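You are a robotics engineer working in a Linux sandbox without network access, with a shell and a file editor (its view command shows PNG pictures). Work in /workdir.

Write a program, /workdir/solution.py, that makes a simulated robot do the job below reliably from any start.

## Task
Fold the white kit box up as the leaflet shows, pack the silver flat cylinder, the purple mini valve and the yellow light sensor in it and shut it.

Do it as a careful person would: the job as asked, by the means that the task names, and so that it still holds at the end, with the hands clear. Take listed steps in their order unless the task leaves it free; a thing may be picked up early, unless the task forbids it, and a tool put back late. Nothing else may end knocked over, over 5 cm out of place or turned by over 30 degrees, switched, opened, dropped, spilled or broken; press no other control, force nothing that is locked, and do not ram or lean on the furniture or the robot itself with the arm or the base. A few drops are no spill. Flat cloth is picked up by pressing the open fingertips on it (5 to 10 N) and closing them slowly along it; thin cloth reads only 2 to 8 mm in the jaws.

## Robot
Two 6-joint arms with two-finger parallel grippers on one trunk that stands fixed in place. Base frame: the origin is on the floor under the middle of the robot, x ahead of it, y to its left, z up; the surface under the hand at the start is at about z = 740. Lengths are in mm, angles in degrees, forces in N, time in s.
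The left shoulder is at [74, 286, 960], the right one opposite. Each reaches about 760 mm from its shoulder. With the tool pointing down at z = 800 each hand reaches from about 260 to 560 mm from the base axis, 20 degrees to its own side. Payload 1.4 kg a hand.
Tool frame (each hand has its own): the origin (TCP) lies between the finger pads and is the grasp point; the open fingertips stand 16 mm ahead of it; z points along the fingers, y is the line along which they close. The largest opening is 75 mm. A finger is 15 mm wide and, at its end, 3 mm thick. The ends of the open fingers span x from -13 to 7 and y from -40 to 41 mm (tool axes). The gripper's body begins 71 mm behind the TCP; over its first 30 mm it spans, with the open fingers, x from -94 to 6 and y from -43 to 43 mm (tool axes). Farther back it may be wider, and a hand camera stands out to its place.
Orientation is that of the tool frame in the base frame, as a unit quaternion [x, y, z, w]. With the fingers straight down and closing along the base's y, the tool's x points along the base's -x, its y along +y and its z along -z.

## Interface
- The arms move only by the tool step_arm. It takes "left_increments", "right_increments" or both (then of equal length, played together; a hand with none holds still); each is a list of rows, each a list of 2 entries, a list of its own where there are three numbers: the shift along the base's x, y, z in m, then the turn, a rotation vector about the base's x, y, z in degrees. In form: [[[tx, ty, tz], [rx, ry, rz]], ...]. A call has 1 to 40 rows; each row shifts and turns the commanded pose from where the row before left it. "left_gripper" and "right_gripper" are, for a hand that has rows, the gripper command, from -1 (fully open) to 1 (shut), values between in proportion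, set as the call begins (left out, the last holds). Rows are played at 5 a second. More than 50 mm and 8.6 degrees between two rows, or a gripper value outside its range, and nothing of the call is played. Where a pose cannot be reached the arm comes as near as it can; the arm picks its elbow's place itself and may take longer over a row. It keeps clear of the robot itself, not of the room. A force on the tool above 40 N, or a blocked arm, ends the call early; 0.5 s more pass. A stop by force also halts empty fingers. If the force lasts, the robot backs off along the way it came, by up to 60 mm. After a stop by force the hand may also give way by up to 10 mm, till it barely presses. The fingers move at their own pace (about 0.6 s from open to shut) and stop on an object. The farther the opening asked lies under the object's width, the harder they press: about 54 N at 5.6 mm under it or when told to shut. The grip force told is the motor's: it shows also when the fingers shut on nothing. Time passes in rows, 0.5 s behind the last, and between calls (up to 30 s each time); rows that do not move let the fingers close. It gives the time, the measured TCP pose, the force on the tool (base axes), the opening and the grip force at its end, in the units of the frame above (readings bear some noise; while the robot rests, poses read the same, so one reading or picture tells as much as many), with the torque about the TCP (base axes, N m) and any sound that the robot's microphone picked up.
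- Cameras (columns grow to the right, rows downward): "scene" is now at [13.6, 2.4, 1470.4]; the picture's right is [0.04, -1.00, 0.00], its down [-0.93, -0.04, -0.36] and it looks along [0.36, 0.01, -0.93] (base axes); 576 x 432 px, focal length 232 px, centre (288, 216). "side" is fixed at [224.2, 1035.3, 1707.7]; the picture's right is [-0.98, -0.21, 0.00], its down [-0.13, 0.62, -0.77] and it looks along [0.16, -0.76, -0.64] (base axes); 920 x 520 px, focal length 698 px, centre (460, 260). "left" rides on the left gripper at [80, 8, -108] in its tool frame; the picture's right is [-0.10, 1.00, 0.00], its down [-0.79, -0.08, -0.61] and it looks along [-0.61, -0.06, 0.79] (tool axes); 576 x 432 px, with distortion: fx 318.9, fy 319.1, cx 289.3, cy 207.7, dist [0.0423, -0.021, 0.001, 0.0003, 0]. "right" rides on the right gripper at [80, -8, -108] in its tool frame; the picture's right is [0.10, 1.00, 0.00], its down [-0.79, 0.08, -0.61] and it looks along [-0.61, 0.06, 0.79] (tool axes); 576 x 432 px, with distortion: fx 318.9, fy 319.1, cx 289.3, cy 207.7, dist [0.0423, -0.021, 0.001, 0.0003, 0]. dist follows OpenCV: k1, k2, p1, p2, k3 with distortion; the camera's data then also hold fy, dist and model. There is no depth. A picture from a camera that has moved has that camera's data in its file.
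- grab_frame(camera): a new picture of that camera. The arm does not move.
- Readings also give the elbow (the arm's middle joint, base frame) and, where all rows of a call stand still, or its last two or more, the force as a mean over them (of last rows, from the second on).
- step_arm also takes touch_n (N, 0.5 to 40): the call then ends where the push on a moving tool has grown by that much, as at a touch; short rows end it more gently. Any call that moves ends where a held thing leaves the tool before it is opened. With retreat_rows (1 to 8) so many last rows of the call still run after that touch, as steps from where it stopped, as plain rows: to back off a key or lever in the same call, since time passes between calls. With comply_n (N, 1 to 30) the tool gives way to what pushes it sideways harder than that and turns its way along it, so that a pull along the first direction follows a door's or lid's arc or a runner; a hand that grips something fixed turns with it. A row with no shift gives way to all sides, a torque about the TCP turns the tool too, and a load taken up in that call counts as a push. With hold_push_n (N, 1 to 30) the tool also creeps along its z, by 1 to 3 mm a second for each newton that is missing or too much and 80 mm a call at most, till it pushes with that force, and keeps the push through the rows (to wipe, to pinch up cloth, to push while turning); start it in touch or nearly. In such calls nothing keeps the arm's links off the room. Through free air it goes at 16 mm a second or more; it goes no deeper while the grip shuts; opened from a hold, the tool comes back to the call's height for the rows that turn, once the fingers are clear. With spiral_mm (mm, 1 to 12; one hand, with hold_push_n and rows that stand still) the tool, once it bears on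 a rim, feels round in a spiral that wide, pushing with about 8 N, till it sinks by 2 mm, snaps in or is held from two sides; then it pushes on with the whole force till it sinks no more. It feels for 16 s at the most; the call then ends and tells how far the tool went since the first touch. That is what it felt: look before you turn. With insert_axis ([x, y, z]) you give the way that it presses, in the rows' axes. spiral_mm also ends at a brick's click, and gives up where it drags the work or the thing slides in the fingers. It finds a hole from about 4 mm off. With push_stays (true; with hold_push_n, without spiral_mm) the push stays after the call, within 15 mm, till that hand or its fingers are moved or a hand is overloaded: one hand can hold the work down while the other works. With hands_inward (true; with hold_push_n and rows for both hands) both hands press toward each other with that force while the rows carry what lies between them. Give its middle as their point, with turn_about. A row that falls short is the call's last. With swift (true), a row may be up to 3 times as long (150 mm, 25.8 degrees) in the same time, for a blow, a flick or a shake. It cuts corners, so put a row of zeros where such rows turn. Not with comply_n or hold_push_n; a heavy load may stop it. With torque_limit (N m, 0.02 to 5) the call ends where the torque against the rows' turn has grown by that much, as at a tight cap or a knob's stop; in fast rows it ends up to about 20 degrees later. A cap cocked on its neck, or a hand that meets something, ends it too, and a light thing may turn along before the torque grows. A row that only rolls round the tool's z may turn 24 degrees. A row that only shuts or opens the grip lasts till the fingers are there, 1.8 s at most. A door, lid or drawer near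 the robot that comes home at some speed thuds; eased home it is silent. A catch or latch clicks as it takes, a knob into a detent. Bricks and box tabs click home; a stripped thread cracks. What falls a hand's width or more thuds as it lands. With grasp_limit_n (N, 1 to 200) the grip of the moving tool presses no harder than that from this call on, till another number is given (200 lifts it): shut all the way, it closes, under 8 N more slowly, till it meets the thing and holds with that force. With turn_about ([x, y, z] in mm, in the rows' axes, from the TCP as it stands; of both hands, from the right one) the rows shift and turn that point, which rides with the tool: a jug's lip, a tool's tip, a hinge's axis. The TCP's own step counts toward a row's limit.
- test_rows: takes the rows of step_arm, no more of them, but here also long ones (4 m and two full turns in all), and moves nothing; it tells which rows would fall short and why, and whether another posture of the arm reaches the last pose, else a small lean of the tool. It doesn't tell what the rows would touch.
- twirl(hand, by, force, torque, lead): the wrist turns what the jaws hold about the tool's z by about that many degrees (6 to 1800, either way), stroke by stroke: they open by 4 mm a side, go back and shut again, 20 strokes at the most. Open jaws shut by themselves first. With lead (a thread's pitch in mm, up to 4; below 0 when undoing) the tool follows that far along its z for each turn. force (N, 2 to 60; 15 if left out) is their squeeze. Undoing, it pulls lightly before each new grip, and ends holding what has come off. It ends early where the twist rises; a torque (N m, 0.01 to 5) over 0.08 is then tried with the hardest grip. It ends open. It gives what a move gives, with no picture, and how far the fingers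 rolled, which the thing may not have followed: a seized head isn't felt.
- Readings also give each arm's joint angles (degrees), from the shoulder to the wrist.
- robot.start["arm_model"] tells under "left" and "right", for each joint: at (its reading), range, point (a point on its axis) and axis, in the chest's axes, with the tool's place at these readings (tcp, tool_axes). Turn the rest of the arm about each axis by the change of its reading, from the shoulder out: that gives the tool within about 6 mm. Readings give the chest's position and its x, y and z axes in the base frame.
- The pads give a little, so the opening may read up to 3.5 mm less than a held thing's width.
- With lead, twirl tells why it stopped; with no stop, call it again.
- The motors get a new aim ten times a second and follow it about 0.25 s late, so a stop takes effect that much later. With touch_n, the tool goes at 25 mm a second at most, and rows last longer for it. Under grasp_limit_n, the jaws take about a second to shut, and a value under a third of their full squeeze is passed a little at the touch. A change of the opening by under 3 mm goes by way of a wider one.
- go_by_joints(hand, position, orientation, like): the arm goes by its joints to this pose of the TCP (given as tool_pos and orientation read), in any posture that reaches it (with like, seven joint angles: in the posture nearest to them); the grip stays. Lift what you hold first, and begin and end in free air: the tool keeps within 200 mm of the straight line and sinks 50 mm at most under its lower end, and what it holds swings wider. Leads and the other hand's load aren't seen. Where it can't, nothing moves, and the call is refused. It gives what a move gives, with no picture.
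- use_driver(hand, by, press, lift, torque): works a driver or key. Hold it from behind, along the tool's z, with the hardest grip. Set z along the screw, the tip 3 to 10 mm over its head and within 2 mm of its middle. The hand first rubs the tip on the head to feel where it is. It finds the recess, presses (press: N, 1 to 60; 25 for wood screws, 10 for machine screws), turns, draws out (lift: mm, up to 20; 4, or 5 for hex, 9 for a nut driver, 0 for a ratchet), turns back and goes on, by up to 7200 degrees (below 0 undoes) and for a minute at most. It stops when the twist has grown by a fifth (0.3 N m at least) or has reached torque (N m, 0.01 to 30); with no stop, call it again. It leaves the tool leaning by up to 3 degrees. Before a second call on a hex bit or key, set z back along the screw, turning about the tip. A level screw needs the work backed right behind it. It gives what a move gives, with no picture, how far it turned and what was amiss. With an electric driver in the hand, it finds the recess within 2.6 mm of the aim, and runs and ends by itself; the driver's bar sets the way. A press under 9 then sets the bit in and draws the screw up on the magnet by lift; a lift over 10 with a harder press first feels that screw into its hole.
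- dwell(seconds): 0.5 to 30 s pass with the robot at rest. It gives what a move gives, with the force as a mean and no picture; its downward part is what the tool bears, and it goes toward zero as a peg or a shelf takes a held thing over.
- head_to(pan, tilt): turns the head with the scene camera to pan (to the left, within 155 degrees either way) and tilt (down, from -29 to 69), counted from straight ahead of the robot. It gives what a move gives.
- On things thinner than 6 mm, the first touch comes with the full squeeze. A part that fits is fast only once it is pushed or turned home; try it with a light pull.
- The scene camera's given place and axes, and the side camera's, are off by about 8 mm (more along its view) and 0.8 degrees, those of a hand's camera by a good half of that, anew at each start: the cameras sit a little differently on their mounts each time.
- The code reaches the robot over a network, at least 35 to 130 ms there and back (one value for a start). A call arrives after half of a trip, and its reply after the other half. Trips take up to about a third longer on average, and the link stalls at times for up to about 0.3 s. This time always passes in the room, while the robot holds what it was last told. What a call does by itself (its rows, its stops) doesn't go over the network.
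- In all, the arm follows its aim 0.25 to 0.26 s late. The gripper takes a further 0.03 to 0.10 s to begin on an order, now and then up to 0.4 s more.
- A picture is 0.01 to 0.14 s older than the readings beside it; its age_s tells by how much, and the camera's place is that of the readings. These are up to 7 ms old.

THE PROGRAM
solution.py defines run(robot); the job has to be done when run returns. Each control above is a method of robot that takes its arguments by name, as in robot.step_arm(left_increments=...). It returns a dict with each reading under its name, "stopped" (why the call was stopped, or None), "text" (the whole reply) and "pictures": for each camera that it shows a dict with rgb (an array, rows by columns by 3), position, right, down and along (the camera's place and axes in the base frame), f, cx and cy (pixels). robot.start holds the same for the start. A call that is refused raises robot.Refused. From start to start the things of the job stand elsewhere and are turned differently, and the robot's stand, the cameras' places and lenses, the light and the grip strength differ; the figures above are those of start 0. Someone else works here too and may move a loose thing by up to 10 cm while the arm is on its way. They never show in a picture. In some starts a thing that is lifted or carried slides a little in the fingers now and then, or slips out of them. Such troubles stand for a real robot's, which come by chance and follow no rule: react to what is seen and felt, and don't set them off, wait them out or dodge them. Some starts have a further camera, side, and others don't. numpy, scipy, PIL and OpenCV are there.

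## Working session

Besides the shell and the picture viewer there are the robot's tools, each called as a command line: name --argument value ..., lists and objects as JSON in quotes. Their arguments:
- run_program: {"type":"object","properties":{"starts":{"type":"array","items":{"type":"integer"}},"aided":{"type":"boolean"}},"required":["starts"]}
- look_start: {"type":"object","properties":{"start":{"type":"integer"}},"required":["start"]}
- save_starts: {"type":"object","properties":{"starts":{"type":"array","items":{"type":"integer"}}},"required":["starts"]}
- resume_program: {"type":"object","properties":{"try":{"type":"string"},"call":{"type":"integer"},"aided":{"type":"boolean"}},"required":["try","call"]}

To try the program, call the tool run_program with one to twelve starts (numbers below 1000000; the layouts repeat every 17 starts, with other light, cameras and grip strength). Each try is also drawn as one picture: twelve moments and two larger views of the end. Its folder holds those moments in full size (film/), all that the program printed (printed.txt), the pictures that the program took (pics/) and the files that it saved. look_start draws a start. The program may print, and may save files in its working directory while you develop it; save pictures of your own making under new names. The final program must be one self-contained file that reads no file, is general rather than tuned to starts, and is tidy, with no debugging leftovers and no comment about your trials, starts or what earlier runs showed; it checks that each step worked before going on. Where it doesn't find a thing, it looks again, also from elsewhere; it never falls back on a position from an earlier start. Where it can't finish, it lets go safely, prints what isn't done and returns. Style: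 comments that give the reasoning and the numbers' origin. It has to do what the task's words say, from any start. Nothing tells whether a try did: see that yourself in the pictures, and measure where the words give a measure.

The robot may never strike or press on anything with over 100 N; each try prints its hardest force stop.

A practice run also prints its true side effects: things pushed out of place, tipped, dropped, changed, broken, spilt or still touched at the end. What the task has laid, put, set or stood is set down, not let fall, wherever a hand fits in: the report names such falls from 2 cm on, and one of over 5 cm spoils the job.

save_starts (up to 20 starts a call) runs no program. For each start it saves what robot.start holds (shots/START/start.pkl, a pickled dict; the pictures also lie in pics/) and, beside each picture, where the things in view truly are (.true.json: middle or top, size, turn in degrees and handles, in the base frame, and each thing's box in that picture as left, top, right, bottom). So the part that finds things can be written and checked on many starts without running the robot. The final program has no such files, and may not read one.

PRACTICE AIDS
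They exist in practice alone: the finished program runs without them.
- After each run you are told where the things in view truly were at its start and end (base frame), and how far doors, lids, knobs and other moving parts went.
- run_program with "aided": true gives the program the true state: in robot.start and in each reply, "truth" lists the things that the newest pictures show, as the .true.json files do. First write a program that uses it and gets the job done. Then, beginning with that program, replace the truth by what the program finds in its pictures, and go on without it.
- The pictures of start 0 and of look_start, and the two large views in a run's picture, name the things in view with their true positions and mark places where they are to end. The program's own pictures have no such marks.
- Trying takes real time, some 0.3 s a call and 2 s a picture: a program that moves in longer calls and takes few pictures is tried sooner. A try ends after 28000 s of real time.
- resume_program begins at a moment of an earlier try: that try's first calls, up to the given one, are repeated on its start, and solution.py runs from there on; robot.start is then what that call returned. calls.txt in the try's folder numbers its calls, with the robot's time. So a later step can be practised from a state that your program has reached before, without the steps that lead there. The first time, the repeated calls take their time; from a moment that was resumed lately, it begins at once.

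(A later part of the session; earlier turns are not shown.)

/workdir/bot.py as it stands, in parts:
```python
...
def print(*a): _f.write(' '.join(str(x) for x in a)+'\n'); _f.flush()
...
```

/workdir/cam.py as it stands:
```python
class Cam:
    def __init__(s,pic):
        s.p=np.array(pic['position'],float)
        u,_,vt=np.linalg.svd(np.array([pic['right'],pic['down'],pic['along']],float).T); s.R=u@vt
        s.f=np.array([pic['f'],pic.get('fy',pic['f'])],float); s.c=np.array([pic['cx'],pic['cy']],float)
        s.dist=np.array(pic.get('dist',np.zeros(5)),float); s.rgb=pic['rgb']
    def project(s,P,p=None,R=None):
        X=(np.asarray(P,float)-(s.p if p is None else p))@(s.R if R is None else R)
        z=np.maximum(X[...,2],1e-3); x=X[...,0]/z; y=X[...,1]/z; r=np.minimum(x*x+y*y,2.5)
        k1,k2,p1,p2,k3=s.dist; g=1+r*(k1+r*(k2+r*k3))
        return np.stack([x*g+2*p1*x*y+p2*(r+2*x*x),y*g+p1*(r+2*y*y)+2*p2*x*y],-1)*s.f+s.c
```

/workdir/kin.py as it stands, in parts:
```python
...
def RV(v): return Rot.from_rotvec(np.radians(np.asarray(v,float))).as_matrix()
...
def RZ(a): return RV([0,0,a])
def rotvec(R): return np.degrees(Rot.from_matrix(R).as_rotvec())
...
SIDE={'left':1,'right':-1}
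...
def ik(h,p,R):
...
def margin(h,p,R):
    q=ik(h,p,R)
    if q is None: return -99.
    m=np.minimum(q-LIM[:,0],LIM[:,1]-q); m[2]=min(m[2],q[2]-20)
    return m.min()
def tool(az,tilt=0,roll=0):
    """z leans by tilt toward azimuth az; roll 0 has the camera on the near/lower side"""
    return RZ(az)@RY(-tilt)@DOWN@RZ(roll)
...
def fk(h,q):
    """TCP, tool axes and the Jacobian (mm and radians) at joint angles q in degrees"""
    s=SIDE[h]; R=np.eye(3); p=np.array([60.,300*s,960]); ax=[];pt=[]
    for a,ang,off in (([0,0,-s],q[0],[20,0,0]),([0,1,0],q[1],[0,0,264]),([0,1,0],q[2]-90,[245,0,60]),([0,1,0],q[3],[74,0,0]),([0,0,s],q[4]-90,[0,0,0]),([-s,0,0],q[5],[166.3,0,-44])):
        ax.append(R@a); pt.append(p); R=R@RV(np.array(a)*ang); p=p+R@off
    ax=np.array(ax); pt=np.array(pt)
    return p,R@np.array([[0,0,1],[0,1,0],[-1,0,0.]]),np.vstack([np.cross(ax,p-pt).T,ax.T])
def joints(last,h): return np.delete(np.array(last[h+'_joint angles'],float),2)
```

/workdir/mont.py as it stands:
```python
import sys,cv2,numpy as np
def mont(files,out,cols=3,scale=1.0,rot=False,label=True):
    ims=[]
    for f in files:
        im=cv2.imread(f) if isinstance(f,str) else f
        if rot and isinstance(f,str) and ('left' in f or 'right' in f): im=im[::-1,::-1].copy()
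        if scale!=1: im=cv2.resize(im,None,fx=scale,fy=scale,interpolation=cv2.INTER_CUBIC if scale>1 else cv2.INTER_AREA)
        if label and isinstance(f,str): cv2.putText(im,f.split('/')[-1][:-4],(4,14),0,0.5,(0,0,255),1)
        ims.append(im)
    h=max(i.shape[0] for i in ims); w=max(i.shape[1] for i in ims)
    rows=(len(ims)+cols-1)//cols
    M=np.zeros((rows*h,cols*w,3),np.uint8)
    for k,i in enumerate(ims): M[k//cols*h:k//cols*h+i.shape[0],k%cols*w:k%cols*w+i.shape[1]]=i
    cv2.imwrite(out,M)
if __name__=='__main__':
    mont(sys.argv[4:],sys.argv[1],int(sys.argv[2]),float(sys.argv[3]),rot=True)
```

View /workdir/v/a.png

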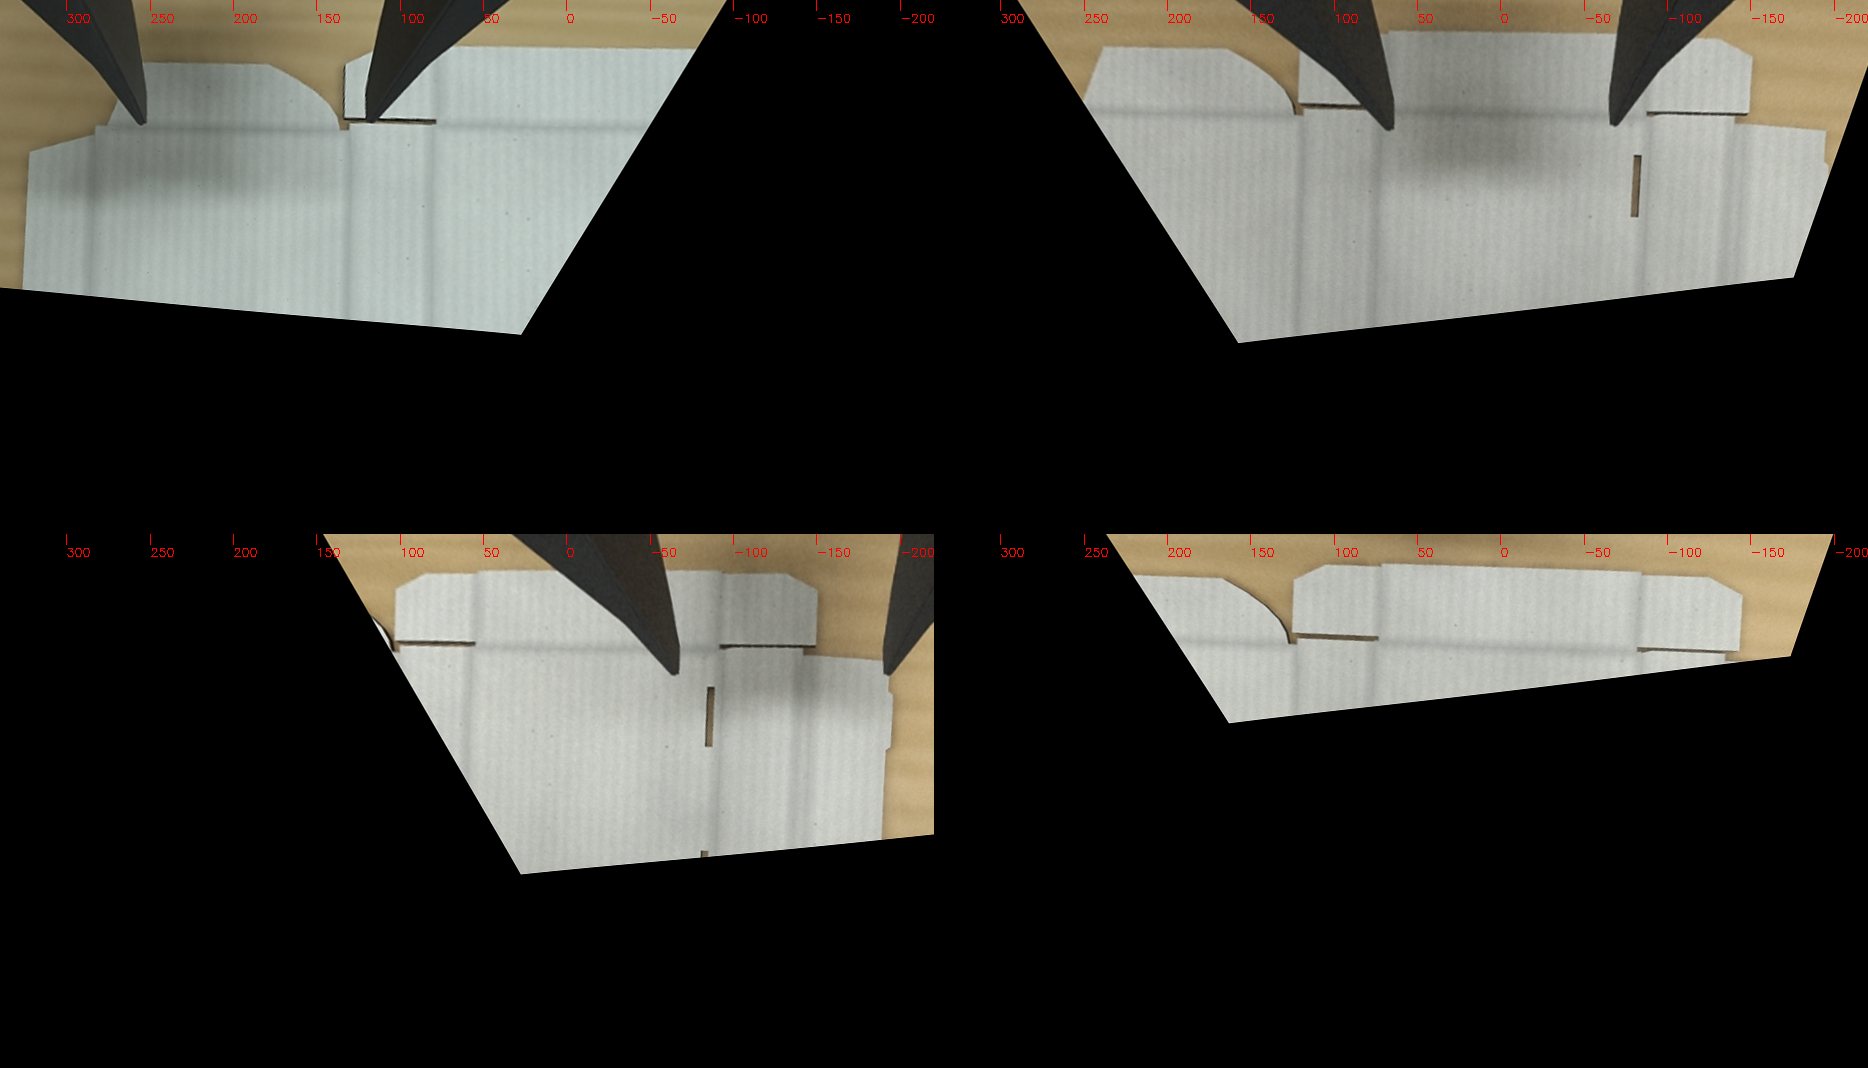

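```bash
cd /workdir; cat > model.py <<'E'
def _sym(pts): return pts+[(-u,v) for u,v in pts[::-1]]
def _panels():
    P={'base':(None,_sym([(91.5,-81.5),(91.5,81.5)]),None,None),
       'back':('base',_sym([(91.5,81.5),(91.5,129.5)]),(0,81.5),(0,1)),
       'lid':('back',_sym([(87,129.5),(87,282.6)]),(0,129.5),(0,1)),
       'flap':('lid',_sym([(84,282.6),(74,322)]),(0,282.6),(0,1)),
       'front':('base',_sym([(91.5,-129.5),(91.5,-81.5)]),(0,-81.5),(0,-1)),
       'top':('front',_sym([(87,-136.4),(87,-129.5)]),(0,-129.5),(0,-1)),
       'inner':('top',_sym([(87,-181),(87,-136.4)]),(0,-136.4),(0,-1))}
    for s,k in((1,'+'),(-1,'-')):
        m=lambda pts:[(s*u,v) for u,v in pts][::s]
        P['side'+k]=('base',m([(91.5,-78.3),(140,-78.3),(140,78.3),(91.5,78.3)]),(91.5*s,0),(s,0))
        P['fear'+k]=('side'+k,m([(94,-136.5),(129,-136.5),(138.5,-119),(138.5,-78.3),(94,-78.3)]),(0,-78.3),(0,-1))
        P['bear'+k]=('side'+k,m([(94,78.3),(138.5,78.3),(138.5,114),(129,132.5),(94,132.5)]),(0,78.3),(0,1))
        P['wing'+k]=('lid',m([(87,136),(97,139),(107,146),(118,160),(127,178),(127,255),(87,274)]),(87*s,0),(s,0))
    return {n:(p,np.array(poly,float),h,d) for n,(p,poly,h,d) in P.items()}
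PANELS=_panels()
E
cat > calib_outline.py <<'E'
# bundle adjustment of the half outline over many hand pictures of the flat blank
from kin import *
exec(open('cam.py').read())
from scipy.optimize import least_squares
from scipy.ndimage import map_coordinates
import scipy.sparse as sp
H=np.array([(0,-181),(28,-181),(29,-184),(61,-184),(62,-181),(87,-181),(87,-129.5),(91.5,-129.5),(91.5,-81.5),(94,-78.3),(94,-136.5),(129,-136.5),(138.5,-119),(138.5,-78.3),(140,-78.3),(140,78.3),(138.5,78.3),(138.5,114),(129,132.5),(94,132.5),(94,78.3),(91.5,81.5),(91.5,129.5),(87,129.5),(87,136),(97,139),(107,146),(118,160),(127,178),(127,255),(87,274),(88,282.6),(84,282.6),(74,322),(0,322)],float)
SL=np.array([(27,-74.5),(63,-74.5),(63,-79),(27,-79)],float)
V0=np.vstack([H,SL]); n=len(H)
E=[(i,i+1) for i in range(n-1)]+[(n+i,n+(i+1)%4) for i in range(4)]
S=[(a,b,t,s) for a,b in E for s in(1,-1) for L in [np.linalg.norm(V0[a]-V0[b])] if L>6 for t in np.linspace(2/L,1-2/L,max(2,int(L/4)))]
A,Bi,T,SG=[np.array(x) for x in zip(*S)]
def pts(V):
    p=V[A]*(1-T[:,None])+V[Bi]*T[:,None]; d=V[Bi]-V[A]; nn=np.c_[d[:,1],-d[:,0]]; nn/=np.linalg.norm(nn,axis=1)[:,None]
    m=np.c_[SG,np.ones(len(SG))]; return np.c_[p*m,0*T],np.c_[nn*m,0*T]
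def white(rgb):
    f=cv2.GaussianBlur(rgb.astype(np.float32),(0,0),0.7); return f[...,2]-0.45*f[...,0],f.max(2)
def match(cam,W,p,R,P,N,rng):
    x=cam.project(P,p,R); t=cam.project(P+np.cross([0,0,1],N)*.5,p,R)-x; nn=np.c_[t[:,1],-t[:,0]]; nn/=np.linalg.norm(nn,axis=1)[:,None]+1e-9
    nn*=np.sign(((cam.project(P+N*.5,p,R)-x)*nn).sum(1))[:,None]
    k=np.arange(-rng-1,rng+1.01,.5); X=x[:,None]+k[None,:,None]*nn[:,None]
    w=map_coordinates(W[0],[X[...,1],X[...,0]],order=1,cval=np.nan); v=map_coordinates(W[1],[X[...,1],X[...,0]],order=1,cval=np.nan)
    g=np.nan_to_num(w[:,:-4]-w[:,4:]); g[~(cv2.erode(np.nan_to_num(v),np.ones((1,9)))[:,2:-2]>(60 if rng>4 else 0))]=0
    j=np.clip((g*(1-.3*(k[2:-2]/rng)**2)).argmax(1),1,g.shape[1]-2); i=np.arange(len(x))
    a,b,c=g[i,j-1],g[i,j],g[i,j+1]; o=k[2:-2][j]+.5*np.clip(.5*(a-c)/np.minimum(a-2*b+c,-1e-6),-1,1)
    ok=(b>14)&(((P-p)@R)[:,2]>40)
    return ok,x+o[:,None]*nn,nn
def fit(cam,W,p,R,P,N,rngs):
    for rng in rngs:
        ok,y,nn=match(cam,W,p,R,P,N,rng)
        f=lambda z:np.r_[((cam.project(P[ok],p+z[:3],RV(z[3:])@R)-y[ok])*nn[ok]).sum(1),z*.1]
        z=least_squares(f,np.zeros(6),loss='cauchy',f_scale=max(.5,rng/6)).x; p,R=p+z[:3],RV(z[3:])@R
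    return p,R,ok,y,nn,f(z)[:-6]
if __name__=='__main__':
    views=[]
    for d in ('runs/003_start0','runs/007_start9'):
        for e in pickle.load(open(d+'/log.pkl','rb')):
            if 'pic' in e and e['tag'] in('blank',''):
                c,a=([336,-121,743],-.75) if 'start0' in d else ([349,-75.4,743],1.7)
                cam=Cam(e['pic']); Rb=RZ(a); W=white(cam.rgb); P,N=pts(V0)
                p0,R0=Rb.T@(cam.p-c),Rb.T@cam.R
                best=None
                for dz in ((0,0,0),(2,0,0),(-2,0,0),(0,2,0),(0,-2,0)):
                    r=fit(cam,W,p0,RV(dz)@R0,P,N,(25,16,10,6,4,3)); sc=(abs(r[5])<1).sum()
                    if best is None or sc>best[0]: best=(sc,r)
                if best[0]>70: views.append([cam,W,best[1][0],best[1][1],e,c,Rb])
    V=V0.copy()
    for it in range(4):
        P,N=pts(V); M=[]
        for v in views:
            v[2],v[3],ok,y,nn,_=fit(*v[:4],P,N,(3,2.5)); M.append((ok,y,nn))
        def f(z):
            Vz=V0+z[:V0.size].reshape(-1,2); P,_=pts(Vz); o=[]
            for v,(ok,y,nn),c in zip(views,M,z[V0.size:].reshape(-1,6)):
                o.append(((v[0].project(P[ok],v[2]+c[:3],RV(c[3:])@v[3])-y[ok])*nn[ok]).sum(1))
            return np.r_[np.hstack(o),z[:V0.size]*.3,(Vz[14:16,0]-140)*30,(Vz[-5,1]-322)*30,(Vz[[14,15],1]-[-78.3,78.3])*30,(Vz[[8,21],1]-[-81.5,81.5])*3]
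        r=least_squares(f,np.r_[(V-V0).ravel(),np.zeros(6*len(views))],loss='soft_l1',f_scale=.4,max_nfev=12)
        V=V0+r.x[:V0.size].reshape(-1,2)
        for v,c in zip(views,r.x[V0.size:].reshape(-1,6)): v[2],v[3]=v[2]+c[:3],RV(c[3:])@v[3]
        print(len(views),np.median(abs(r.fun)))
    print([tuple(x) for x in V.round(1).tolist()])
    out=[]
    for cam,W,p,R,e,c,Rb in views:
        h=e['cam']; pw,Rw=Rb@p+c,Rb@R; dR=Rw@cam.R.T; tcp=np.array(e['last'][h+'_tool_pos']); Q=Rot.from_quat(e['last'][h+'_orientation']).as_matrix()
        dt=pw+dR@(tcp-cam.p)-tcp
        print(h[0],joints(e['last'],h).round(0),'dTCP',dt,'rot',rotvec(dR),'tool axes',Q.T@dt,Q.T@rotvec(dR))
        out.append((h,e['last'],dt,dR,c))
    pickle.dump(out,open('v/errs.pkl','wb'))
E
time python3 calib_outline.py
```

```text
39 0.11204674496496492
39 0.09325614971461355
39 0.08945552013105615
39 0.08919055445338901
[(0.0, -184.8), (28.0, -184.8), (28.9, -186.8), (60.9, -188.3), (62.1, -186.5), (86.1, -184.1), (89.5, -129.6), (93.3, -129.4), (92.6, -81.5), (95.1, -78.3), (95.3, -140.5), (128.0, -140.5), (138.0, -120.5), (138.2, -78.3), (140.0, -78.3), (140.0, 78.3), (138.0, 78.3), (138.3, 112.1), (128.1, 132.3), (95.1, 132.4), (95.0, 78.3), (91.9, 81.5), (92.0, 129.5), (87.8, 129.5), (87.9, 134.5), (96.4, 136.6), (107.1, 145.0), (118.2, 160.3), (127.6, 178.7), (127.6, 259.7), (88.5, 275.2), (87.5, 282.5), (82.7, 282.3), (71.0, 322.0), (0.0, 322.0), (27.0, -74.9), (63.0, -74.9), (63.0, -79.3), (27.0, -79.4)]
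l [16. 33. 92. 58. 89. 15.] dTCP [-0.9 -3.9 -0.2] rot [ 1.7 -2.   1.4] tool axes [ 0.9 -3.9  0.2] [-1.6 -2.  -1.6]
l [32. 44. 74. 65. 88. 31.] dTCP [-0.4 -4.8 -1.5] rot [ 1.1 -2.4  1.5] tool axes [ 0.2 -4.8  1.5] [-1.  -2.4 -1.6]
l [27. 68. 27. 88. 88. 27.] dTCP [-1.6 -5.9 -1.5] rot [ 1.2 -2.2  1.5] tool axes [ 1.6 -5.8  1.6] [-1.1 -2.3 -1.5]
r [25. 37. 85. 62. 88. 25.] dTCP [ 1.3 -1.6  2.9] rot [2.5 1.4 2.6] tool axes [-1.1 -1.6 -3. ] [-2.3  1.3 -2.8]
r [ 7. 33. 95. 58. 89.  8.] dTCP [1.1 0.6 3.1] rot [3.4 0.6 2.4] tool axes [-0.8  0.7 -3.2] [-3.1  0.6 -2.8]
r [ 6. 51. 61. 72. 89.  7.] dTCP [-1.4  0.5  3.1] rot [ 3.3 -1.   2.8] tool axes [ 1.6  0.5 -3. ] [-3.1 -1.  -3. ]
r [21. 62. 40. 82. 89. 20.] dTCP [ 0.4 -2.2  2.9] rot [2.5 0.8 2.7] tool axes [-0.2 -2.2 -2.9] [-2.4  0.8 -2.8]
r [ 34.  18. 117.  30. 100. 101.] dTCP [-8.  -0.  10.5] rot [ 0.9 -0.2  0.6] tool axes [  1.7  -4.1 -12.4] [-0.6  0.9 -0.3]
r [ 37.  20. 117.  31. 101. 117.] dTCP [-7.5  0.9  9.9] rot [ 0.8 -0.1  0.5] tool axes [  1.2  -4.1 -11.7] [-0.2  0.9 -0.2]
r [ 37.  28.  76.  65.  82. -14.] dTCP [-0.8 -6.3  9.2] rot [ 1.1 -0.8  0.3] tool axes [  3.2  -2.5 -10.4] [-0.1 -1.3 -0.4]
r [ 35.  26. 103.  32.  88.  65.] dTCP [-6.6 -5.4  9.5] rot [ 0.6 -0.4  0.6] tool axes [  1.8  -4.5 -11.8] [-0.8  0.1 -0.5]
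r [40. 44. 67. 73. 92. -8.] dTCP [ 0.6 -2.3  8.2] rot [ 1.5 -0.6 -0. ] tool axes [ 1.9 -2.2 -8. ] [-0.5 -1.5  0. ]
r [ 38.  46.  73.  68.  89. -52.] dTCP [ 2.7 -1.3  7.8] rot [ 1.5 -0.6  0.2] tool axes [ 1.8 -1.8 -7.9] [ 0.6 -1.5 -0.4]
r [49. 35. 85. 52. 95. 96.] dTCP [-5.9 -1.9  8.3] rot [0.6 0.  0.4] tool axes [ 2.1 -4.4 -9.2] [-0.4  0.5 -0.3]
r [ 42.  18. 102.  39.  85. -73.] dTCP [-1.5 -4.   9.9] rot [ 1.  -0.4  0.9] tool axes [  0.9  -0.3 -10.7] [ 0.6 -1.  -0.8]
r [42. 33. 83. 47. 95. 85.] dTCP [-7.  -2.8  8.8] rot [ 0.6 -0.2  0.6] tool axes [  1.9  -4.  -10.8] [-0.6  0.5 -0.4]
r [ 48.  19. 104.  50.  85. -70.] dTCP [ 1.3 -3.4  8.7] rot [ 1.3 -0.2  0.3] tool axes [ 2.5 -0.2 -9.1] [ 0.7 -1.1 -0.3]
r [ 40.  14. 107.  42.  88.   4.] dTCP [-5.3 -4.9  8.8] rot [ 1.  -0.6  0.9] tool axes [  4.4  -0.3 -10.5] [-0.7 -1.  -0.8]
r [45. 49. 58. 64. 89. 47.] dTCP [-2.7 -5.3  8.1] rot [ 0.8 -0.4  0.4] tool axes [ 1.6 -4.3 -8.9] [-0.8 -0.3 -0.4]
r [ 53.  18. 114.  26.  85. -70.] dTCP [ 0.2 -6.4  8.9] rot [ 0.8 -0.3  0.6] tool axes [  3.4   0.1 -10.5] [ 0.5 -0.7 -0.5]
r [ 50.  36.  78.  41.  96. -15.] dTCP [-5.  -5.3  7.2] rot [ 0.8 -0.3  1.2] tool axes [ 3.5  0.3 -9.6] [-0.5 -1.1 -0.8]
r [ 38.  32. 105.  34.  91.   0.] dTCP [-3.2 -5.5  9.2] rot [ 0.9 -0.5  0.5] tool axes [  4.3  -2.5 -10. ] [-0.4 -1.  -0.5]
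r [ 38.  37. 108.  23.  90.   0.] dTCP [-2.6 -6.1  9.9] rot [ 1.1 -0.8  0.9] tool axes [  3.7  -3.3 -10.8] [-0.6 -1.4 -0.8]
l [ 33.  14. 100.  48.  95.  56.] dTCP [  6.1 -11.9   4.8] rot [-4.4 -2.3  4.4] tool axes [ -1.7 -14.   -1.6] [ 3.8 -1.4 -5.3]
l [48. 36. 68. 68. 91. 50.] dTCP [  1.3 -18.8  -1.3] rot [-3.9 -1.5  4.9] tool axes [ -0.4 -18.5   3.5] [ 3.4 -1.9 -5.1]
l [45. 37. 88. 32. 99.  9.] dTCP [ -3.4 -19.7   1.8] rot [-5.  -1.4  4.1] tool axes [ -8.6 -18.2   0.1] [ 1.3 -3.6 -5.5]
l [45. 58. 40. 69. 82. 26.] dTCP [ -1.9 -18.1  -0.5] rot [-3.4 -1.1  4.6] tool axes [ -4.  -17.    5.3] [ 2.2 -3.2 -4.3]
l [40. 43. 67. 60. 84.  1.] dTCP [ -4.  -18.3  -2.4] rot [-3.1 -1.7  4.8] tool axes [ -7.8 -16.3   5.4] [ 0.6 -3.8 -4.6]
l [ 51.  57.  35.  69.  83. -21.] dTCP [-11.1 -18.2  -0.8] rot [-3.7 -0.7  4.6] tool axes [-13.1 -15.9   5.3] [-1.1 -3.7 -4.5]
l [ 50.  42.  62.  66.  92. -52.] dTCP [-14.8 -15.5  -5.4] rot [-4.  -1.6  4.7] tool axes [-18.  -11.8   5. ] [-2.8 -2.8 -5. ]
l [ 45.  25.  90.  64.  91. -55.] dTCP [-13.7 -14.1  -6.4] rot [-3.5 -2.6  5. ] tool axes [-16.2 -11.3   6.2] [-3.2 -2.8 -5. ]
l [ 55.  42.  70.  56.  82. -93.] dTCP [-13.3  -7.4  -3.2] rot [-3.6 -1.   5. ] tool axes [-14.6  -1.5   5. ] [-4.3 -0.  -4.6]
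l [ 39.  30.  92.  40. 105.  37.] dTCP [  2.6 -17.    1.9] rot [-5.  -2.5  4.1] tool axes [ -3.  -17.1  -0.7] [ 3.  -2.4 -5.7]
l [36. 34. 86. 52. 93. 81.] dTCP [  6.9 -10.3   0.6] rot [-3.7 -2.6  4.6] tool axes [  2.5 -12.2   0.9] [ 4.2  0.2 -5. ]
l [ 50.  29.  89.  42.  80. -57.] dTCP [-12.9 -13.5  -0.2] rot [-3.6 -0.7  4.7] tool axes [-16.1  -8.5   4.1] [-3.3 -2.4 -4.4]
l [ 52.  29.  87.  58.  93. -21.] dTCP [-11.  -17.8  -5.9] rot [-4.  -1.7  5.1] tool axes [-13.3 -16.2   5.8] [-0.9 -3.9 -5.4]
l [41. 46. 70. 67. 90. 61.] dTCP [  3.6 -14.5  -5.8] rot [-3.2 -2.6  4.9] tool axes [  1.5 -15.1   5.2] [ 4.  -1.1 -4.8]
l [52. 53. 65. 51. 90.  1.] dTCP [ -6.3 -18.8  -3.5] rot [-3.8 -1.3  5.1] tool axes [ -9.9 -16.7   5.4] [ 0.4 -3.8 -5.3]
l [52. 58. 69. 42. 90.  0.] dTCP [ -6.5 -18.6  -3. ] rot [-3.9 -1.3  5.1] tool axes [ -9.8 -16.6   4.9] [ 0.4 -3.9 -5.3]
real	0m48.640s
user	0m55.832s
sys	0m0.592s
```

```bash
cd /workdir; cat > errfit.py <<'E'
from kin import *
from scipy.optimize import least_squares
np.set_printoptions(precision=2)
D=pickle.load(open('v/errs.pkl','rb'))
def grav(h,q):
    p,R,J=fk(h,q); return J[2]/1000
for h in ('left','right'):
    S=[d for d in D if d[0]==h and d[4][0]==349]
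    for mode in ('off','off+mount','off+mount+sag','off+mount+gain','off+mount+sag+lash'):
        def f(z,raw=False):
            o=[]
            for _,l,dt,dR,c in S:
                p=np.array(l[h+'_tool_pos']); Q=Rot.from_quat(l[h+'_orientation']).as_matrix(); q=ik(h,p,Q)
                _,_,J=fk(h,q); w=np.r_[np.array(l[h+'_ft_force'])/1000,0,0,0]
                dq=z[:6]+z[12:18]*grav(h,q)*('sag' in mode)+z[18:24]*(q-[45,35,80,50,90,0])/50*('gain' in mode)+z[24:30]*np.tanh(J.T@w)*('lash' in mode)
                p2,Q2,_=fk(h,q+dq)
                m=z[6:12]*('mount' in mode)
                p2=p2+Q2@m[:3]+z[30:33]+np.cross(np.radians([0,0,z[33]]),p-c); Q2=RZ(z[33])@Q2@RV(m[3:])
                o.append(np.r_[p2-p-dt,rotvec(Q2@(dR@Q).T)*4])
            o=np.array(o)
            return o if raw else np.r_[o.ravel(),z[:6]/3,z[6:9]/4,z[9:12]/.4,z[12:18]/5,z[18:30]/2,z[30:33]*2,z[33]*4]
        z=least_squares(f,np.zeros(34)).x
        print(h,mode,'rms',np.sqrt((f(z,1)**2).mean(0))/[1,1,1,4,4,4],'\n    off',z[:6],'mount',z[6:12],'sag',z[12:18] if 'sag' in mode else '',z[18:24] if 'gain' in mode else '',z[24:30] if 'lash' in mode else '')
L=pickle.load(open('runs/007_start9/log.pkl','rb'))
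for h in ('left','right'): print(h,[e['last'][h+'_tool_pos'] for e in L if e.get('hand')==h][-8])
E
python3 errfit.py
```

```text
left off rms [4.18 2.48 1.84 0.26 0.31 0.2 ] 
    off [ 1.43 -1.06  2.5  -5.34 -0.07  6.33] mount [ 0.  0. -0.  0.  0.  0.] sag   
left off+mount rms [1.68 1.64 1.84 0.2  0.2  0.2 ] 
    off [ 1.03 -1.57  3.35 -5.67 -0.38  5.27] mount [-4.12 -4.26  1.01 -0.11  0.1  -0.06] sag   
left off+mount+sag rms [1.43 1.63 0.78 0.21 0.23 0.19] 
    off [ 0.98 -4.83  5.45 -5.51 -0.44  5.2 ] mount [-3.94 -4.38  4.6  -0.17  0.23 -0.06] sag [-0.   -5.71  6.3  -3.3  -4.71 -2.31]  
left off+mount+gain rms [1.19 1.19 0.98 0.26 0.24 0.18] 
    off [ 0.92 -2.59  3.95 -5.44 -0.51  5.  ] mount [-4.23 -4.48  5.1  -0.17  0.07 -0.05] sag  [ 0.51  0.45 -0.72 -0.19 -1.19 -0.14] 
left off+mount+sag+lash rms [1.34 1.59 0.78 0.21 0.23 0.17] 
    off [ 0.93 -4.87  5.44 -5.43 -0.47  5.21] mount [-4.15 -4.45  5.22 -0.19  0.21 -0.06] sag [ 0.   -5.59  6.15 -3.23 -3.9  -2.55]  [ 0.26 -0.03 -0.01 -0.02 -0.45 -0.05]
right off rms [2.85 2.12 2.06 0.2  0.22 0.26] 
    off [-0.34 -2.22  1.65 -0.36 -0.69 -0.93] mount [ 0. -0. -0. -0. -0. -0.] sag   
right off+mount rms [0.76 0.78 0.95 0.19 0.13 0.23] 
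    off [-0.27 -0.67  1.56 -1.71 -0.72 -0.59] mount [  1.81  -1.84 -11.39   0.16  -0.19   0.  ] sag   
right off+mount+sag rms [0.7  0.76 0.64 0.13 0.12 0.23] 
    off [-0.25 -2.39  2.23 -1.5  -0.69 -0.59] mount [ 2.27 -1.85 -8.72  0.1  -0.03  0.  ] sag [-0.   -3.23  2.54 -5.08 -4.57  2.22]  
right off+mount+gain rms [0.71 0.68 0.69 0.13 0.16 0.22] 
    off [-0.24 -1.18  1.73 -1.27 -0.67 -0.62] mount [ 1.52 -1.74 -8.31  0.07 -0.3   0.  ] sag  [ 0.15  0.18 -0.45 -0.75 -1.68  0.01] 
right off+mount+sag+lash rms [0.67 0.77 0.64 0.1  0.11 0.23] 
    off [-0.25 -2.54  2.33 -1.44 -0.71 -0.61] mount [ 2.3  -1.92 -8.24  0.11 -0.    0.  ] sag [ 0.   -3.42  2.96 -5.45 -4.63  2.4 ]  [-0.11  0.02  0.02 -0.11  0.47  0.12]
left [354.5, -78.0, 757.7]
right [355.2, -71.9, 758.8]
```

```bash
cd /workdir
cat > arm.py <<'E'
KP=np.array([80,80,80,10,10,10.]); FRICTION=np.array([.25,1.25,.75,.55,.55,.55]); TIP=16.
class Arm:
    def __init__(s,hand,reading):
        s.h=hand; s.offset=np.zeros(6); s.sag=np.zeros(6)
        s.up=FRICTION.copy(); s.dn=-FRICTION; s.way=np.zeros(6); s.force=np.zeros(3)
        s.read(reading); s.resync()
    def read(s,r):
        s.p=np.array(r[s.h+'_tool_pos'],float); s.R=Rot.from_quat(r[s.h+'_orientation']).as_matrix()
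        q=ik(s.h,s.p,s.R); qj=joints(r,s.h); s.q=q if q is not None and abs(q-qj).max()<.7 else qj
        s.gap=r[s.h+'_finger_gap']; s.F=np.array(r[s.h+'_ft_force'],float)
    def resync(s):
        s.cmd=(s.p,s.R); s.qcmd=s.q.copy(); s.qdes=s.q.copy(); s.way[:]=0; s.force=np.zeros(3); s.aim=s.tip()
    def bend(s,q): return s.offset+s.sag*fk(s.h,q)[2][2]/1000
    def tip(s,q=None):
        q=s.q if q is None else q
        p,R,_=fk(s.h,q+s.bend(q)); return p+TIP*R[:,2],R
    def solve(s,p,R):
        q=ik(s.h,p-TIP*R[:,2],R)
        assert q is not None and margin(s.h,p-TIP*R[:,2],R)>0,('unreachable',s.h,p,q)
        return q-s.bend(q-s.bend(q))
    def lead(s): return (s.up+s.dn)/2+s.way*(s.up-s.dn)/2
    def command(s,q,force):
        s.way=np.clip(s.way+(q-s.qdes)/.2,-1,1); s.qdes=q; s.force=force
        p,R,J=fk(s.h,q+s.bend(q)); Jt=J[:3]+np.cross(J[3:].T,TIP*R[:,2]).T
        return q+s.lead()+np.degrees(Jt.T@force/1000/KP)
    def line(s,way,step=25,ang=6):
        """joint commands along straight lines through way: (tip, axes[, force])"""
        out=[]
        for w in way:
            p,R=np.asarray(w[0],float),w[1]; F=np.asarray(w[2],float) if len(w)>2 else np.zeros(3)
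            p0,R0=s.aim; F0=s.force; rv=rotvec(R@R0.T)
            n=int(max(1,np.ceil(np.linalg.norm(p-p0)/step),np.ceil(np.linalg.norm(rv)/ang),np.ceil(np.linalg.norm(F-F0)/4)))
            for t in np.arange(1,n+1)/n: out.append(s.command(s.solve(p0+t*(p-p0),RV(t*rv)@R0),F0+t*(F-F0)))
            s.aim=(p,R)
        return out
    def swing(s,p,R):
        q0,q1=s.qdes,s.solve(np.asarray(p,float),R); n=int(max(1,np.ceil((abs(q1-q0)/[4,4,5,7,7,7]).max())))
        s.aim=(np.asarray(p,float),R)
        return [s.command(q0+t*(q1-q0),np.zeros(3)) for t in np.arange(1,n+1)/n]
    def rows(s,qs):
        rows=[]
        for q in qs:
            p,R,_=fk(s.h,q); d,w=p-s.cmd[0],rotvec(R@s.cmd[1].T)
            n=int(max(1,np.ceil(np.linalg.norm(d)/48),np.ceil(np.linalg.norm(w)/8.4)))
            rows+=[[(d/n/1000).tolist(),(w/n).tolist()]]*n; s.cmd=(p,R); s.qcmd=q
        return rows
STILL=[[0,0,0],[0,0,0]]
class Rig:
    def __init__(s,robot):
        s.r=robot; s.last=robot.start; s.arm={h:Arm(h,robot.start) for h in SIDE}; s.n=0; s.log=[]
    def play(s,plans,grip=None,wait=2,**k):
        rows={h:s.arm[h].rows(q) for h,q in plans.items()}; n=max(len(r) for r in rows.values())+wait
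        for h in rows: rows[h]+=[STILL]*(n-len(rows[h]))
        for h,g in (grip or {}).items(): k[h+'_gripper']=g
        for i in range(0,n,40):
            s.last=s.r.step_arm(**{h+'_increments':r[i:i+40] for h,r in rows.items()},**k); s.n+=1
            for a in s.arm.values(): a.read(s.last)
            if s.last['stopped'] or 'out of reach' in s.last['text'] or 'fell short' in s.last['text']:
                print('STOP',s.extra())
                for h in rows: s.arm[h].resync()
                return False
        if s.extra(): print('   note',s.extra())
        return True
    def extra(s):
        known=('time','left_','right_','chest','head pan','left joints allow','right joints allow')
        return [l[:250] for l in s.last['text'].split('\n') if not l.startswith(known)] or ''
    def move(s,h,*way,step=25,ang=6,grip=None,wait=2,say=True,**k):
        ok=s.play({h:s.arm[h].line(way,step,ang)},None if grip is None else {h:grip},wait,**k)
        if say: s.say(h)
        return ok
    def swing(s,h,p,R,grip=None,wait=2): return s.play({h:s.arm[h].swing(p,R)},None if grip is None else {h:grip},wait)
    def settle(s,h,tol=1.,tries=3):
        a=s.arm[h]
        for _ in range(tries):
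            if np.linalg.norm(a.tip()[0]-a.aim[0])<tol: break
            e=a.qdes-a.q; lag=a.qcmd-a.q
            a.up=np.where(a.way>.99,np.clip(lag,FRICTION*.2-.3,FRICTION*2+.3),a.up); a.dn=np.where(a.way<-.99,np.clip(lag,-FRICTION*2-.3,.3-FRICTION*.2),a.dn)
            a.way=np.where(abs(e)>.08,np.sign(e),a.way)
            s.play({h:[a.command(a.qdes,a.force)]},wait=2)
    def say(s,h):
        a=s.arm[h]; p,R=a.tip(); print(s.n,h[0],'tip',p,'err',p-a.aim[0],rotvec(R@a.aim[1].T),'F',a.F,'gap',a.gap)
    def pic(s,cam,tag=''):
        r=s.r.grab_frame(camera=cam); s.n+=1; s.truth=r.get('truth')
        s.log.append(dict(n=s.n,tag=tag,cam=cam,pic=r['pictures'][cam],last={k:v for k,v in s.last.items() if k not in('pictures',)},truth=r.get('truth')))
        if s.truth: s.last['truth']=s.truth
        return r['pictures'][cam]
    def angles(s):
        o=[]
        for t in s.last.get('truth') or []:
            if t['name']=='white kit box': o.insert(0,f"box {t['centre']} yaw {t['yaw']} tilt {t['tilt']}")
            elif abs(t.get('now',0))>1: o.append(f"{t['name'][14:]}={t['now']:.0f}")
        print('     ',', '.join(o))
    def save(s): pickle.dump(s.log,open('log.pkl','wb'))
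_f=open('log.txt','w')
def print(*a): _f.write(' '.join(str(x) for x in a)+'\n'); _f.flush()
def run(robot):
    b=Rig(robot)
    try: main(b)
    finally: b.save()
E
cat > e.py <<'E'
def main(b):
    RL=tool(-65,25); L=[365,-75]
    b.move('left',(L+[765],RL),grip=1); b.settle('left'); b.say('left')
    b.move('left',(L+[742],RL),(L+[742],RL,[0,0,-12]),step=8)
    R=tool(20,0); y=-175
    b.move('right',([400,-230,860],R),([490,y,760],R),grip=1); b.settle('right'); b.say('right')
    b.move('right',([490,y,739],R,[0,0,-1]),step=8)
    b.move('right',([476,y,739],R,[-2,0,-1]),([476,y,739],R,[-4,0,-.5]),step=4)
    b.pic('right'); b.pic('side'); b.angles()
    def arc(a,r=48.5,f=4):
        c,s=np.cos(np.radians(a)),np.sin(np.radians(a)); return ([428+r*c+4,y,739+r*s],R,[-f,0,1.5*(a>0)])
    for a in (10,20,35,50):
        b.move('right',arc(a),step=3); b.angles()
    b.pic('right');b.pic('side')
    for x in (445,430,415,400,385):
        b.move('right',([x,y,772],R,[-2,0,0]),step=5); b.angles()
        b.pic('side')
        b.move('right',([470,y,765],R),step=15); b.angles()
    b.r.dwell(seconds=20); b.pic('side'); b.angles()
E
cat > crop.py <<'E'
from mont import *
import glob,sys
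d=sorted(glob.glob('runs/*'))[-1]
f=[x for x in sorted(glob.glob(d+'/pics/*.png')) if '/000_' not in x]
a=int(sys.argv[1]) if len(sys.argv)>1 else 0; n=int(sys.argv[2]) if len(sys.argv)>2 else 8
def one(x):
    im=cv2.imread(x)
    im=cv2.resize(im[150:375,380:680],(440,330),interpolation=cv2.INTER_CUBIC) if 'side' in x else cv2.resize(im[100:325,138:438],(440,330),interpolation=cv2.INTER_CUBIC) if 'scene' in x else cv2.resize(im[::-1,::-1],(440,330),interpolation=cv2.INTER_AREA)
    cv2.putText(im,x.split('/')[-1][:-4],(4,14),0,0.5,(0,0,255),1); return im
print(len(f)); mont([one(x) for x in f[a:][:n]],'v/a.png',4)
E
cat kin.py arm.py e.py > solution.py
```

```text
(no output)
```

run_program --starts '[0]' --aided true

```text
start 0: the program ran to its end; ended at 74 s after 35 calls; force stops 0; side effects: kit box is still touched; picture: runs/008_start0/film.png
truly, at the start (base frame, mm): white kit box middle [336.0, -121.0, 741.0], turned -1.0 degrees; silver flat cylinder middle [525.0, 406.0, 749.0], turned 67.0 degrees; white kit box inside top [336.0, -119.0, 743.0], turned -1.0 degrees; purple mini valve middle [571.0, -339.0, 749.0], turned -53.0 degrees; yellow light sensor middle [548.0, -484.0, 749.0], turned 134.0 degrees; white kit box left lid wing middle [234.0, 90.0, 741.0], turned to 0.0 degrees (shut 90.0, open 0.0); white kit box left back ear middle [223.0, -14.0, 741.0], turned to 0.0 degrees (shut 90.0, open 0.0); white kit box lid middle [340.0, 85.0, 741.0], turned to 0.0 degrees (shut 90.0, open 0.0); white kit box back wall middle [338.0, -15.0, 741.0], turned to -0.0 degrees (shut 90.0, open 0.0); white kit box lid flap middle [341.0, 181.0, 741.0], turned to 0.0 degrees (shut 90.0, open 0.0); white kit box left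 side middle [221.0, -119.0, 741.0], turned to 0.0 degrees (shut 90.0, open 0.0); white kit box right lid wing middle [445.0, 87.0, 741.0], turned to 0.0 degrees (shut 90.0, open 0.0); white kit box right back ear middle [453.0, -17.0, 741.0], turned to 0.0 degrees (shut 90.0, open 0.0); white kit box right side middle [452.0, -123.0, 741.0], turned to 0.0 degrees (shut 90.0, open 0.0); white kit box left front ear middle [219.0, -227.0, 741.0], turned to -0.0 degrees (shut 90.0, open 0.0); white kit box inner wall middle [334.0, -281.0, 741.0], turned to 0.0 degrees (shut 90.0, open 0.0)
truly, at the end (base frame, mm): white kit box middle [337.0, -121.0, 741.0], turned -1.0 degrees; silver flat cylinder middle [525.0, 406.0, 749.0], turned 67.0 degrees; white kit box inside top [337.0, -119.0, 743.0], turned -1.0 degrees; purple mini valve middle [571.0, -339.0, 749.0], turned -53.0 degrees; yellow light sensor middle [548.0, -484.0, 749.0], turned 134.0 degrees; white kit box back wall middle [338.0, -15.0, 741.0], turned to 0.1 degrees (shut 90.0, open 0.0); white kit box right side middle [452.0, -123.0, 742.0], turned to 1.3 degrees (shut 90.0, open 0.0); white kit box right front ear middle [451.0, -230.0, 742.0], turned to -0.0 degrees (shut 90.0, open 0.0); white kit box right back ear middle [454.0, -18.0, 742.0], turned to 0.1 degrees (shut 90.0, open 0.0); white kit box left back ear middle [223.0, -14.0, 742.0], turned to 0.1 degrees (shut 90.0, open 0.0); white kit box left side middle [221.0, -119.0, 742.0], turned to 0.1 degrees (shut 90.0, open 0.0); white kit box front wall middle [335.0, -227.0, 742.0], turned to -0.0 degrees (shut 90.0, open 0.0); white kit box lid middle [340.0, 85.0, 742.0], turned to -0.1 degrees (shut 90.0, open 0.0); white kit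 box wall top middle [335.0, -254.0, 742.0], turned to -0.0 degrees (shut 90.0, open 0.0); white kit box inner wall middle [334.0, -281.0, 742.0], turned to -0.0 degrees (shut 90.0, open 0.0); white kit box right lid wing middle [445.0, 87.0, 742.0], turned to 0.0 degrees (shut 90.0, open 0.0)
truly, parts that move: white kit box left lid wing turns from 90 (shut) to 0 (open) degrees: 0 at the start, 0 to 0 on the way, -0 at the end; white kit box left back ear turns from 90 (shut) to 0 (open) degrees: 0 at the start, 0 to 0.1 on the way, 0.1 at the end; white kit box lid turns from 90 (shut) to 0 (open) degrees: 0 at the start, -0.1 to 0 on the way, -0.1 at the end; white kit box back wall turns from 90 (shut) to 0 (open) degrees: -0 at the start, -0 to 0.1 on the way, 0.1 at the end; white kit box lid flap turns from 90 (shut) to 0 (open) degrees: 0 at the start, 0 to 0 on the way, 0 at the end; white kit box left side turns from 90 (shut) to 0 (open) degrees: 0 at the start, 0 to 0.1 on the way, 0.1 at the end; white kit box right lid wing turns from 90 (shut) to 0 (open) degrees: 0 at the start, 0 to 0 on the way, 0 at the end; white kit box right back ear turns from 90 (shut) to 0 (open) degrees: 0 at the start, 0 to 0.1 on the way, 0.1 at the end
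```

```bash
cd /workdir; cut -c1-170 $(./last)/log.txt; python3 crop.py
```

```text
1 l tip [362.2 -72.3 761.1] err [-2.8  2.7 -3.9] [0.8 0.3 0.1] F [-4.6  5.1  0.8] gap 0.0
4 l tip [363.4 -72.2 762.4] err [-1.6  2.8 -2.6] [0.3 0.2 0.2] F [ 5.2 -5.1 -2.3] gap 0.0
5 l tip [362.3 -70.3 742.2] err [-2.7  4.7  0.2] [0.9 0.4 0.4] F [-3.6  3.7 16.7] gap 0.0
6 r tip [ 489.9 -173.5  759.9] err [-0.1  1.5 -0.1] [0.8 0.4 0.2] F [-10.1  -2.9   0.6] gap 0.0
8 r tip [ 490.1 -174.9  759.4] err [ 0.1  0.1 -0.6] [-0.1  0.1 -0.1] F [ 7.   0.9 -1.1] gap 0.0
9 r tip [ 487.9 -175.2  740.4] err [-2.1 -0.2  1.4] [-0.3  0.5  0.1] F [ 1.4 -0.4  5.5] gap 0.0
10 r tip [ 478.2 -175.   741.3] err [2.2 0.  2.3] [ 0.1 -0.6 -0.2] F [13.2  1.8  0.1] gap 0.0
      box [336.0, -121.0, 741.0] yaw -1.0 tilt 0
13 r tip [ 450.7 -179.7  753.7] err [-29.1  -4.7   6.3] [-1.3  6.1  0.1] F [-3.8 -1.6 -1.4] gap 0.0
      box [336.0, -121.0, 741.0] yaw -1.0 tilt 0, right side=1
14 r tip [ 445.3 -180.5  753.9] err [-32.2  -5.5  -1.7] [-1.5  7.1 -0.2] F [10.9  3.3 -3.4] gap 0.0
      box [336.0, -121.0, 741.0] yaw -1.0 tilt 0, right side=1
15 r tip [ 439.8 -179.2  765.8] err [-32.   -4.2  -1. ] [-1.5  7.  -0.2] F [10.3  2.2 -3.1] gap 0.0
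      box [336.0, -121.0, 741.0] yaw -1.0 tilt 0, right side=1
16 r tip [ 429.4 -180.1  775.5] err [-33.7  -5.1  -0.6] [-1.7  7.4 -0.4] F [ 8.4  2.  -0.9] gap 0.0
      box [336.0, -121.0, 741.0] yaw -1.0 tilt 0, right side=1
19 r tip [ 425.4 -176.9  768.4] err [-19.6  -1.9  -3.6] [-0.7  4.2 -0.3] F [ 8.9  2.5 -2.6] gap 0.0
      box [336.0, -121.0, 741.0] yaw -1.0 tilt 0, right side=1
21 r tip [ 468.  -174.2  765.5] err [-2.   0.8  0.5] [ 0.2  0.  -0.1] F [-5.8 -1.7  1.2] gap 0.0
      box [336.0, -121.0, 741.0] yaw -1.0 tilt 0, right side=1
22 r tip [ 411.4 -179.5  768.8] err [-18.6  -4.5  -3.2] [-0.9  3.8 -0.2] F [ 9.3  1.5 -2.7] gap 0.0
      box [336.0, -121.0, 741.0] yaw -1.0 tilt 0, right side=1
24 r tip [ 468.6 -175.1  765.8] err [-1.4 -0.1  0.8] [0.2 0.2 0. ] F [-10.   -2.2   0.8] gap 0.0
      box [336.0, -121.0, 741.0] yaw -1.0 tilt 0, right side=1
25 r tip [ 396.1 -179.4  769. ] err [-18.9  -4.4  -3. ] [-1.1  4.  -0.3] F [ 7.2  2.2 -2.4] gap 0.0
      box [337.0, -121.0, 741.0] yaw -1.0 tilt 0, right side=1
27 r tip [ 469.4 -173.7  766.8] err [-0.6  1.3  1.8] [ 0.3 -0.2  0. ] F [-9.8 -2.5  1.2] gap 0.0
      box [337.0, -121.0, 741.0] yaw -1.0 tilt 0, right side=1
28 r tip [ 380.5 -179.6  770.5] err [-19.5  -4.6  -1.5] [-1.2  4.  -0.2] F [ 7.9  1.1 -1.9] gap 0.0
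      box [337.0, -121.0, 741.0] yaw -1.0 tilt 0, right side=1
30 r tip [ 468.6 -175.   767.6] err [-1.4  0.   2.6] [0.1 0.1 0. ] F [-11.1  -2.2   1.9] gap 0.0
      box [337.0, -121.0, 741.0] yaw -1.0 tilt 0, right side=1
31 r tip [ 364.4 -179.1  769.2] err [-20.6  -4.1  -2.8] [-1.2  4.  -0.3] F [ 3.7  0.2 -2.9] gap 0.0
      box [337.0, -121.0, 741.0] yaw -1.0 tilt 0, right side=1
33 r tip [ 468.8 -173.3  766.5] err [-1.2  1.7  1.5] [ 0.2  0.3 -0.1] F [-9.8 -2.4  1.4] gap 0.0
      box [337.0, -121.0, 741.0] yaw -1.0 tilt 0, right side=1
      box [337.0, -121.0, 741.0] yaw -1.0 tilt 0, right side=1
10
```

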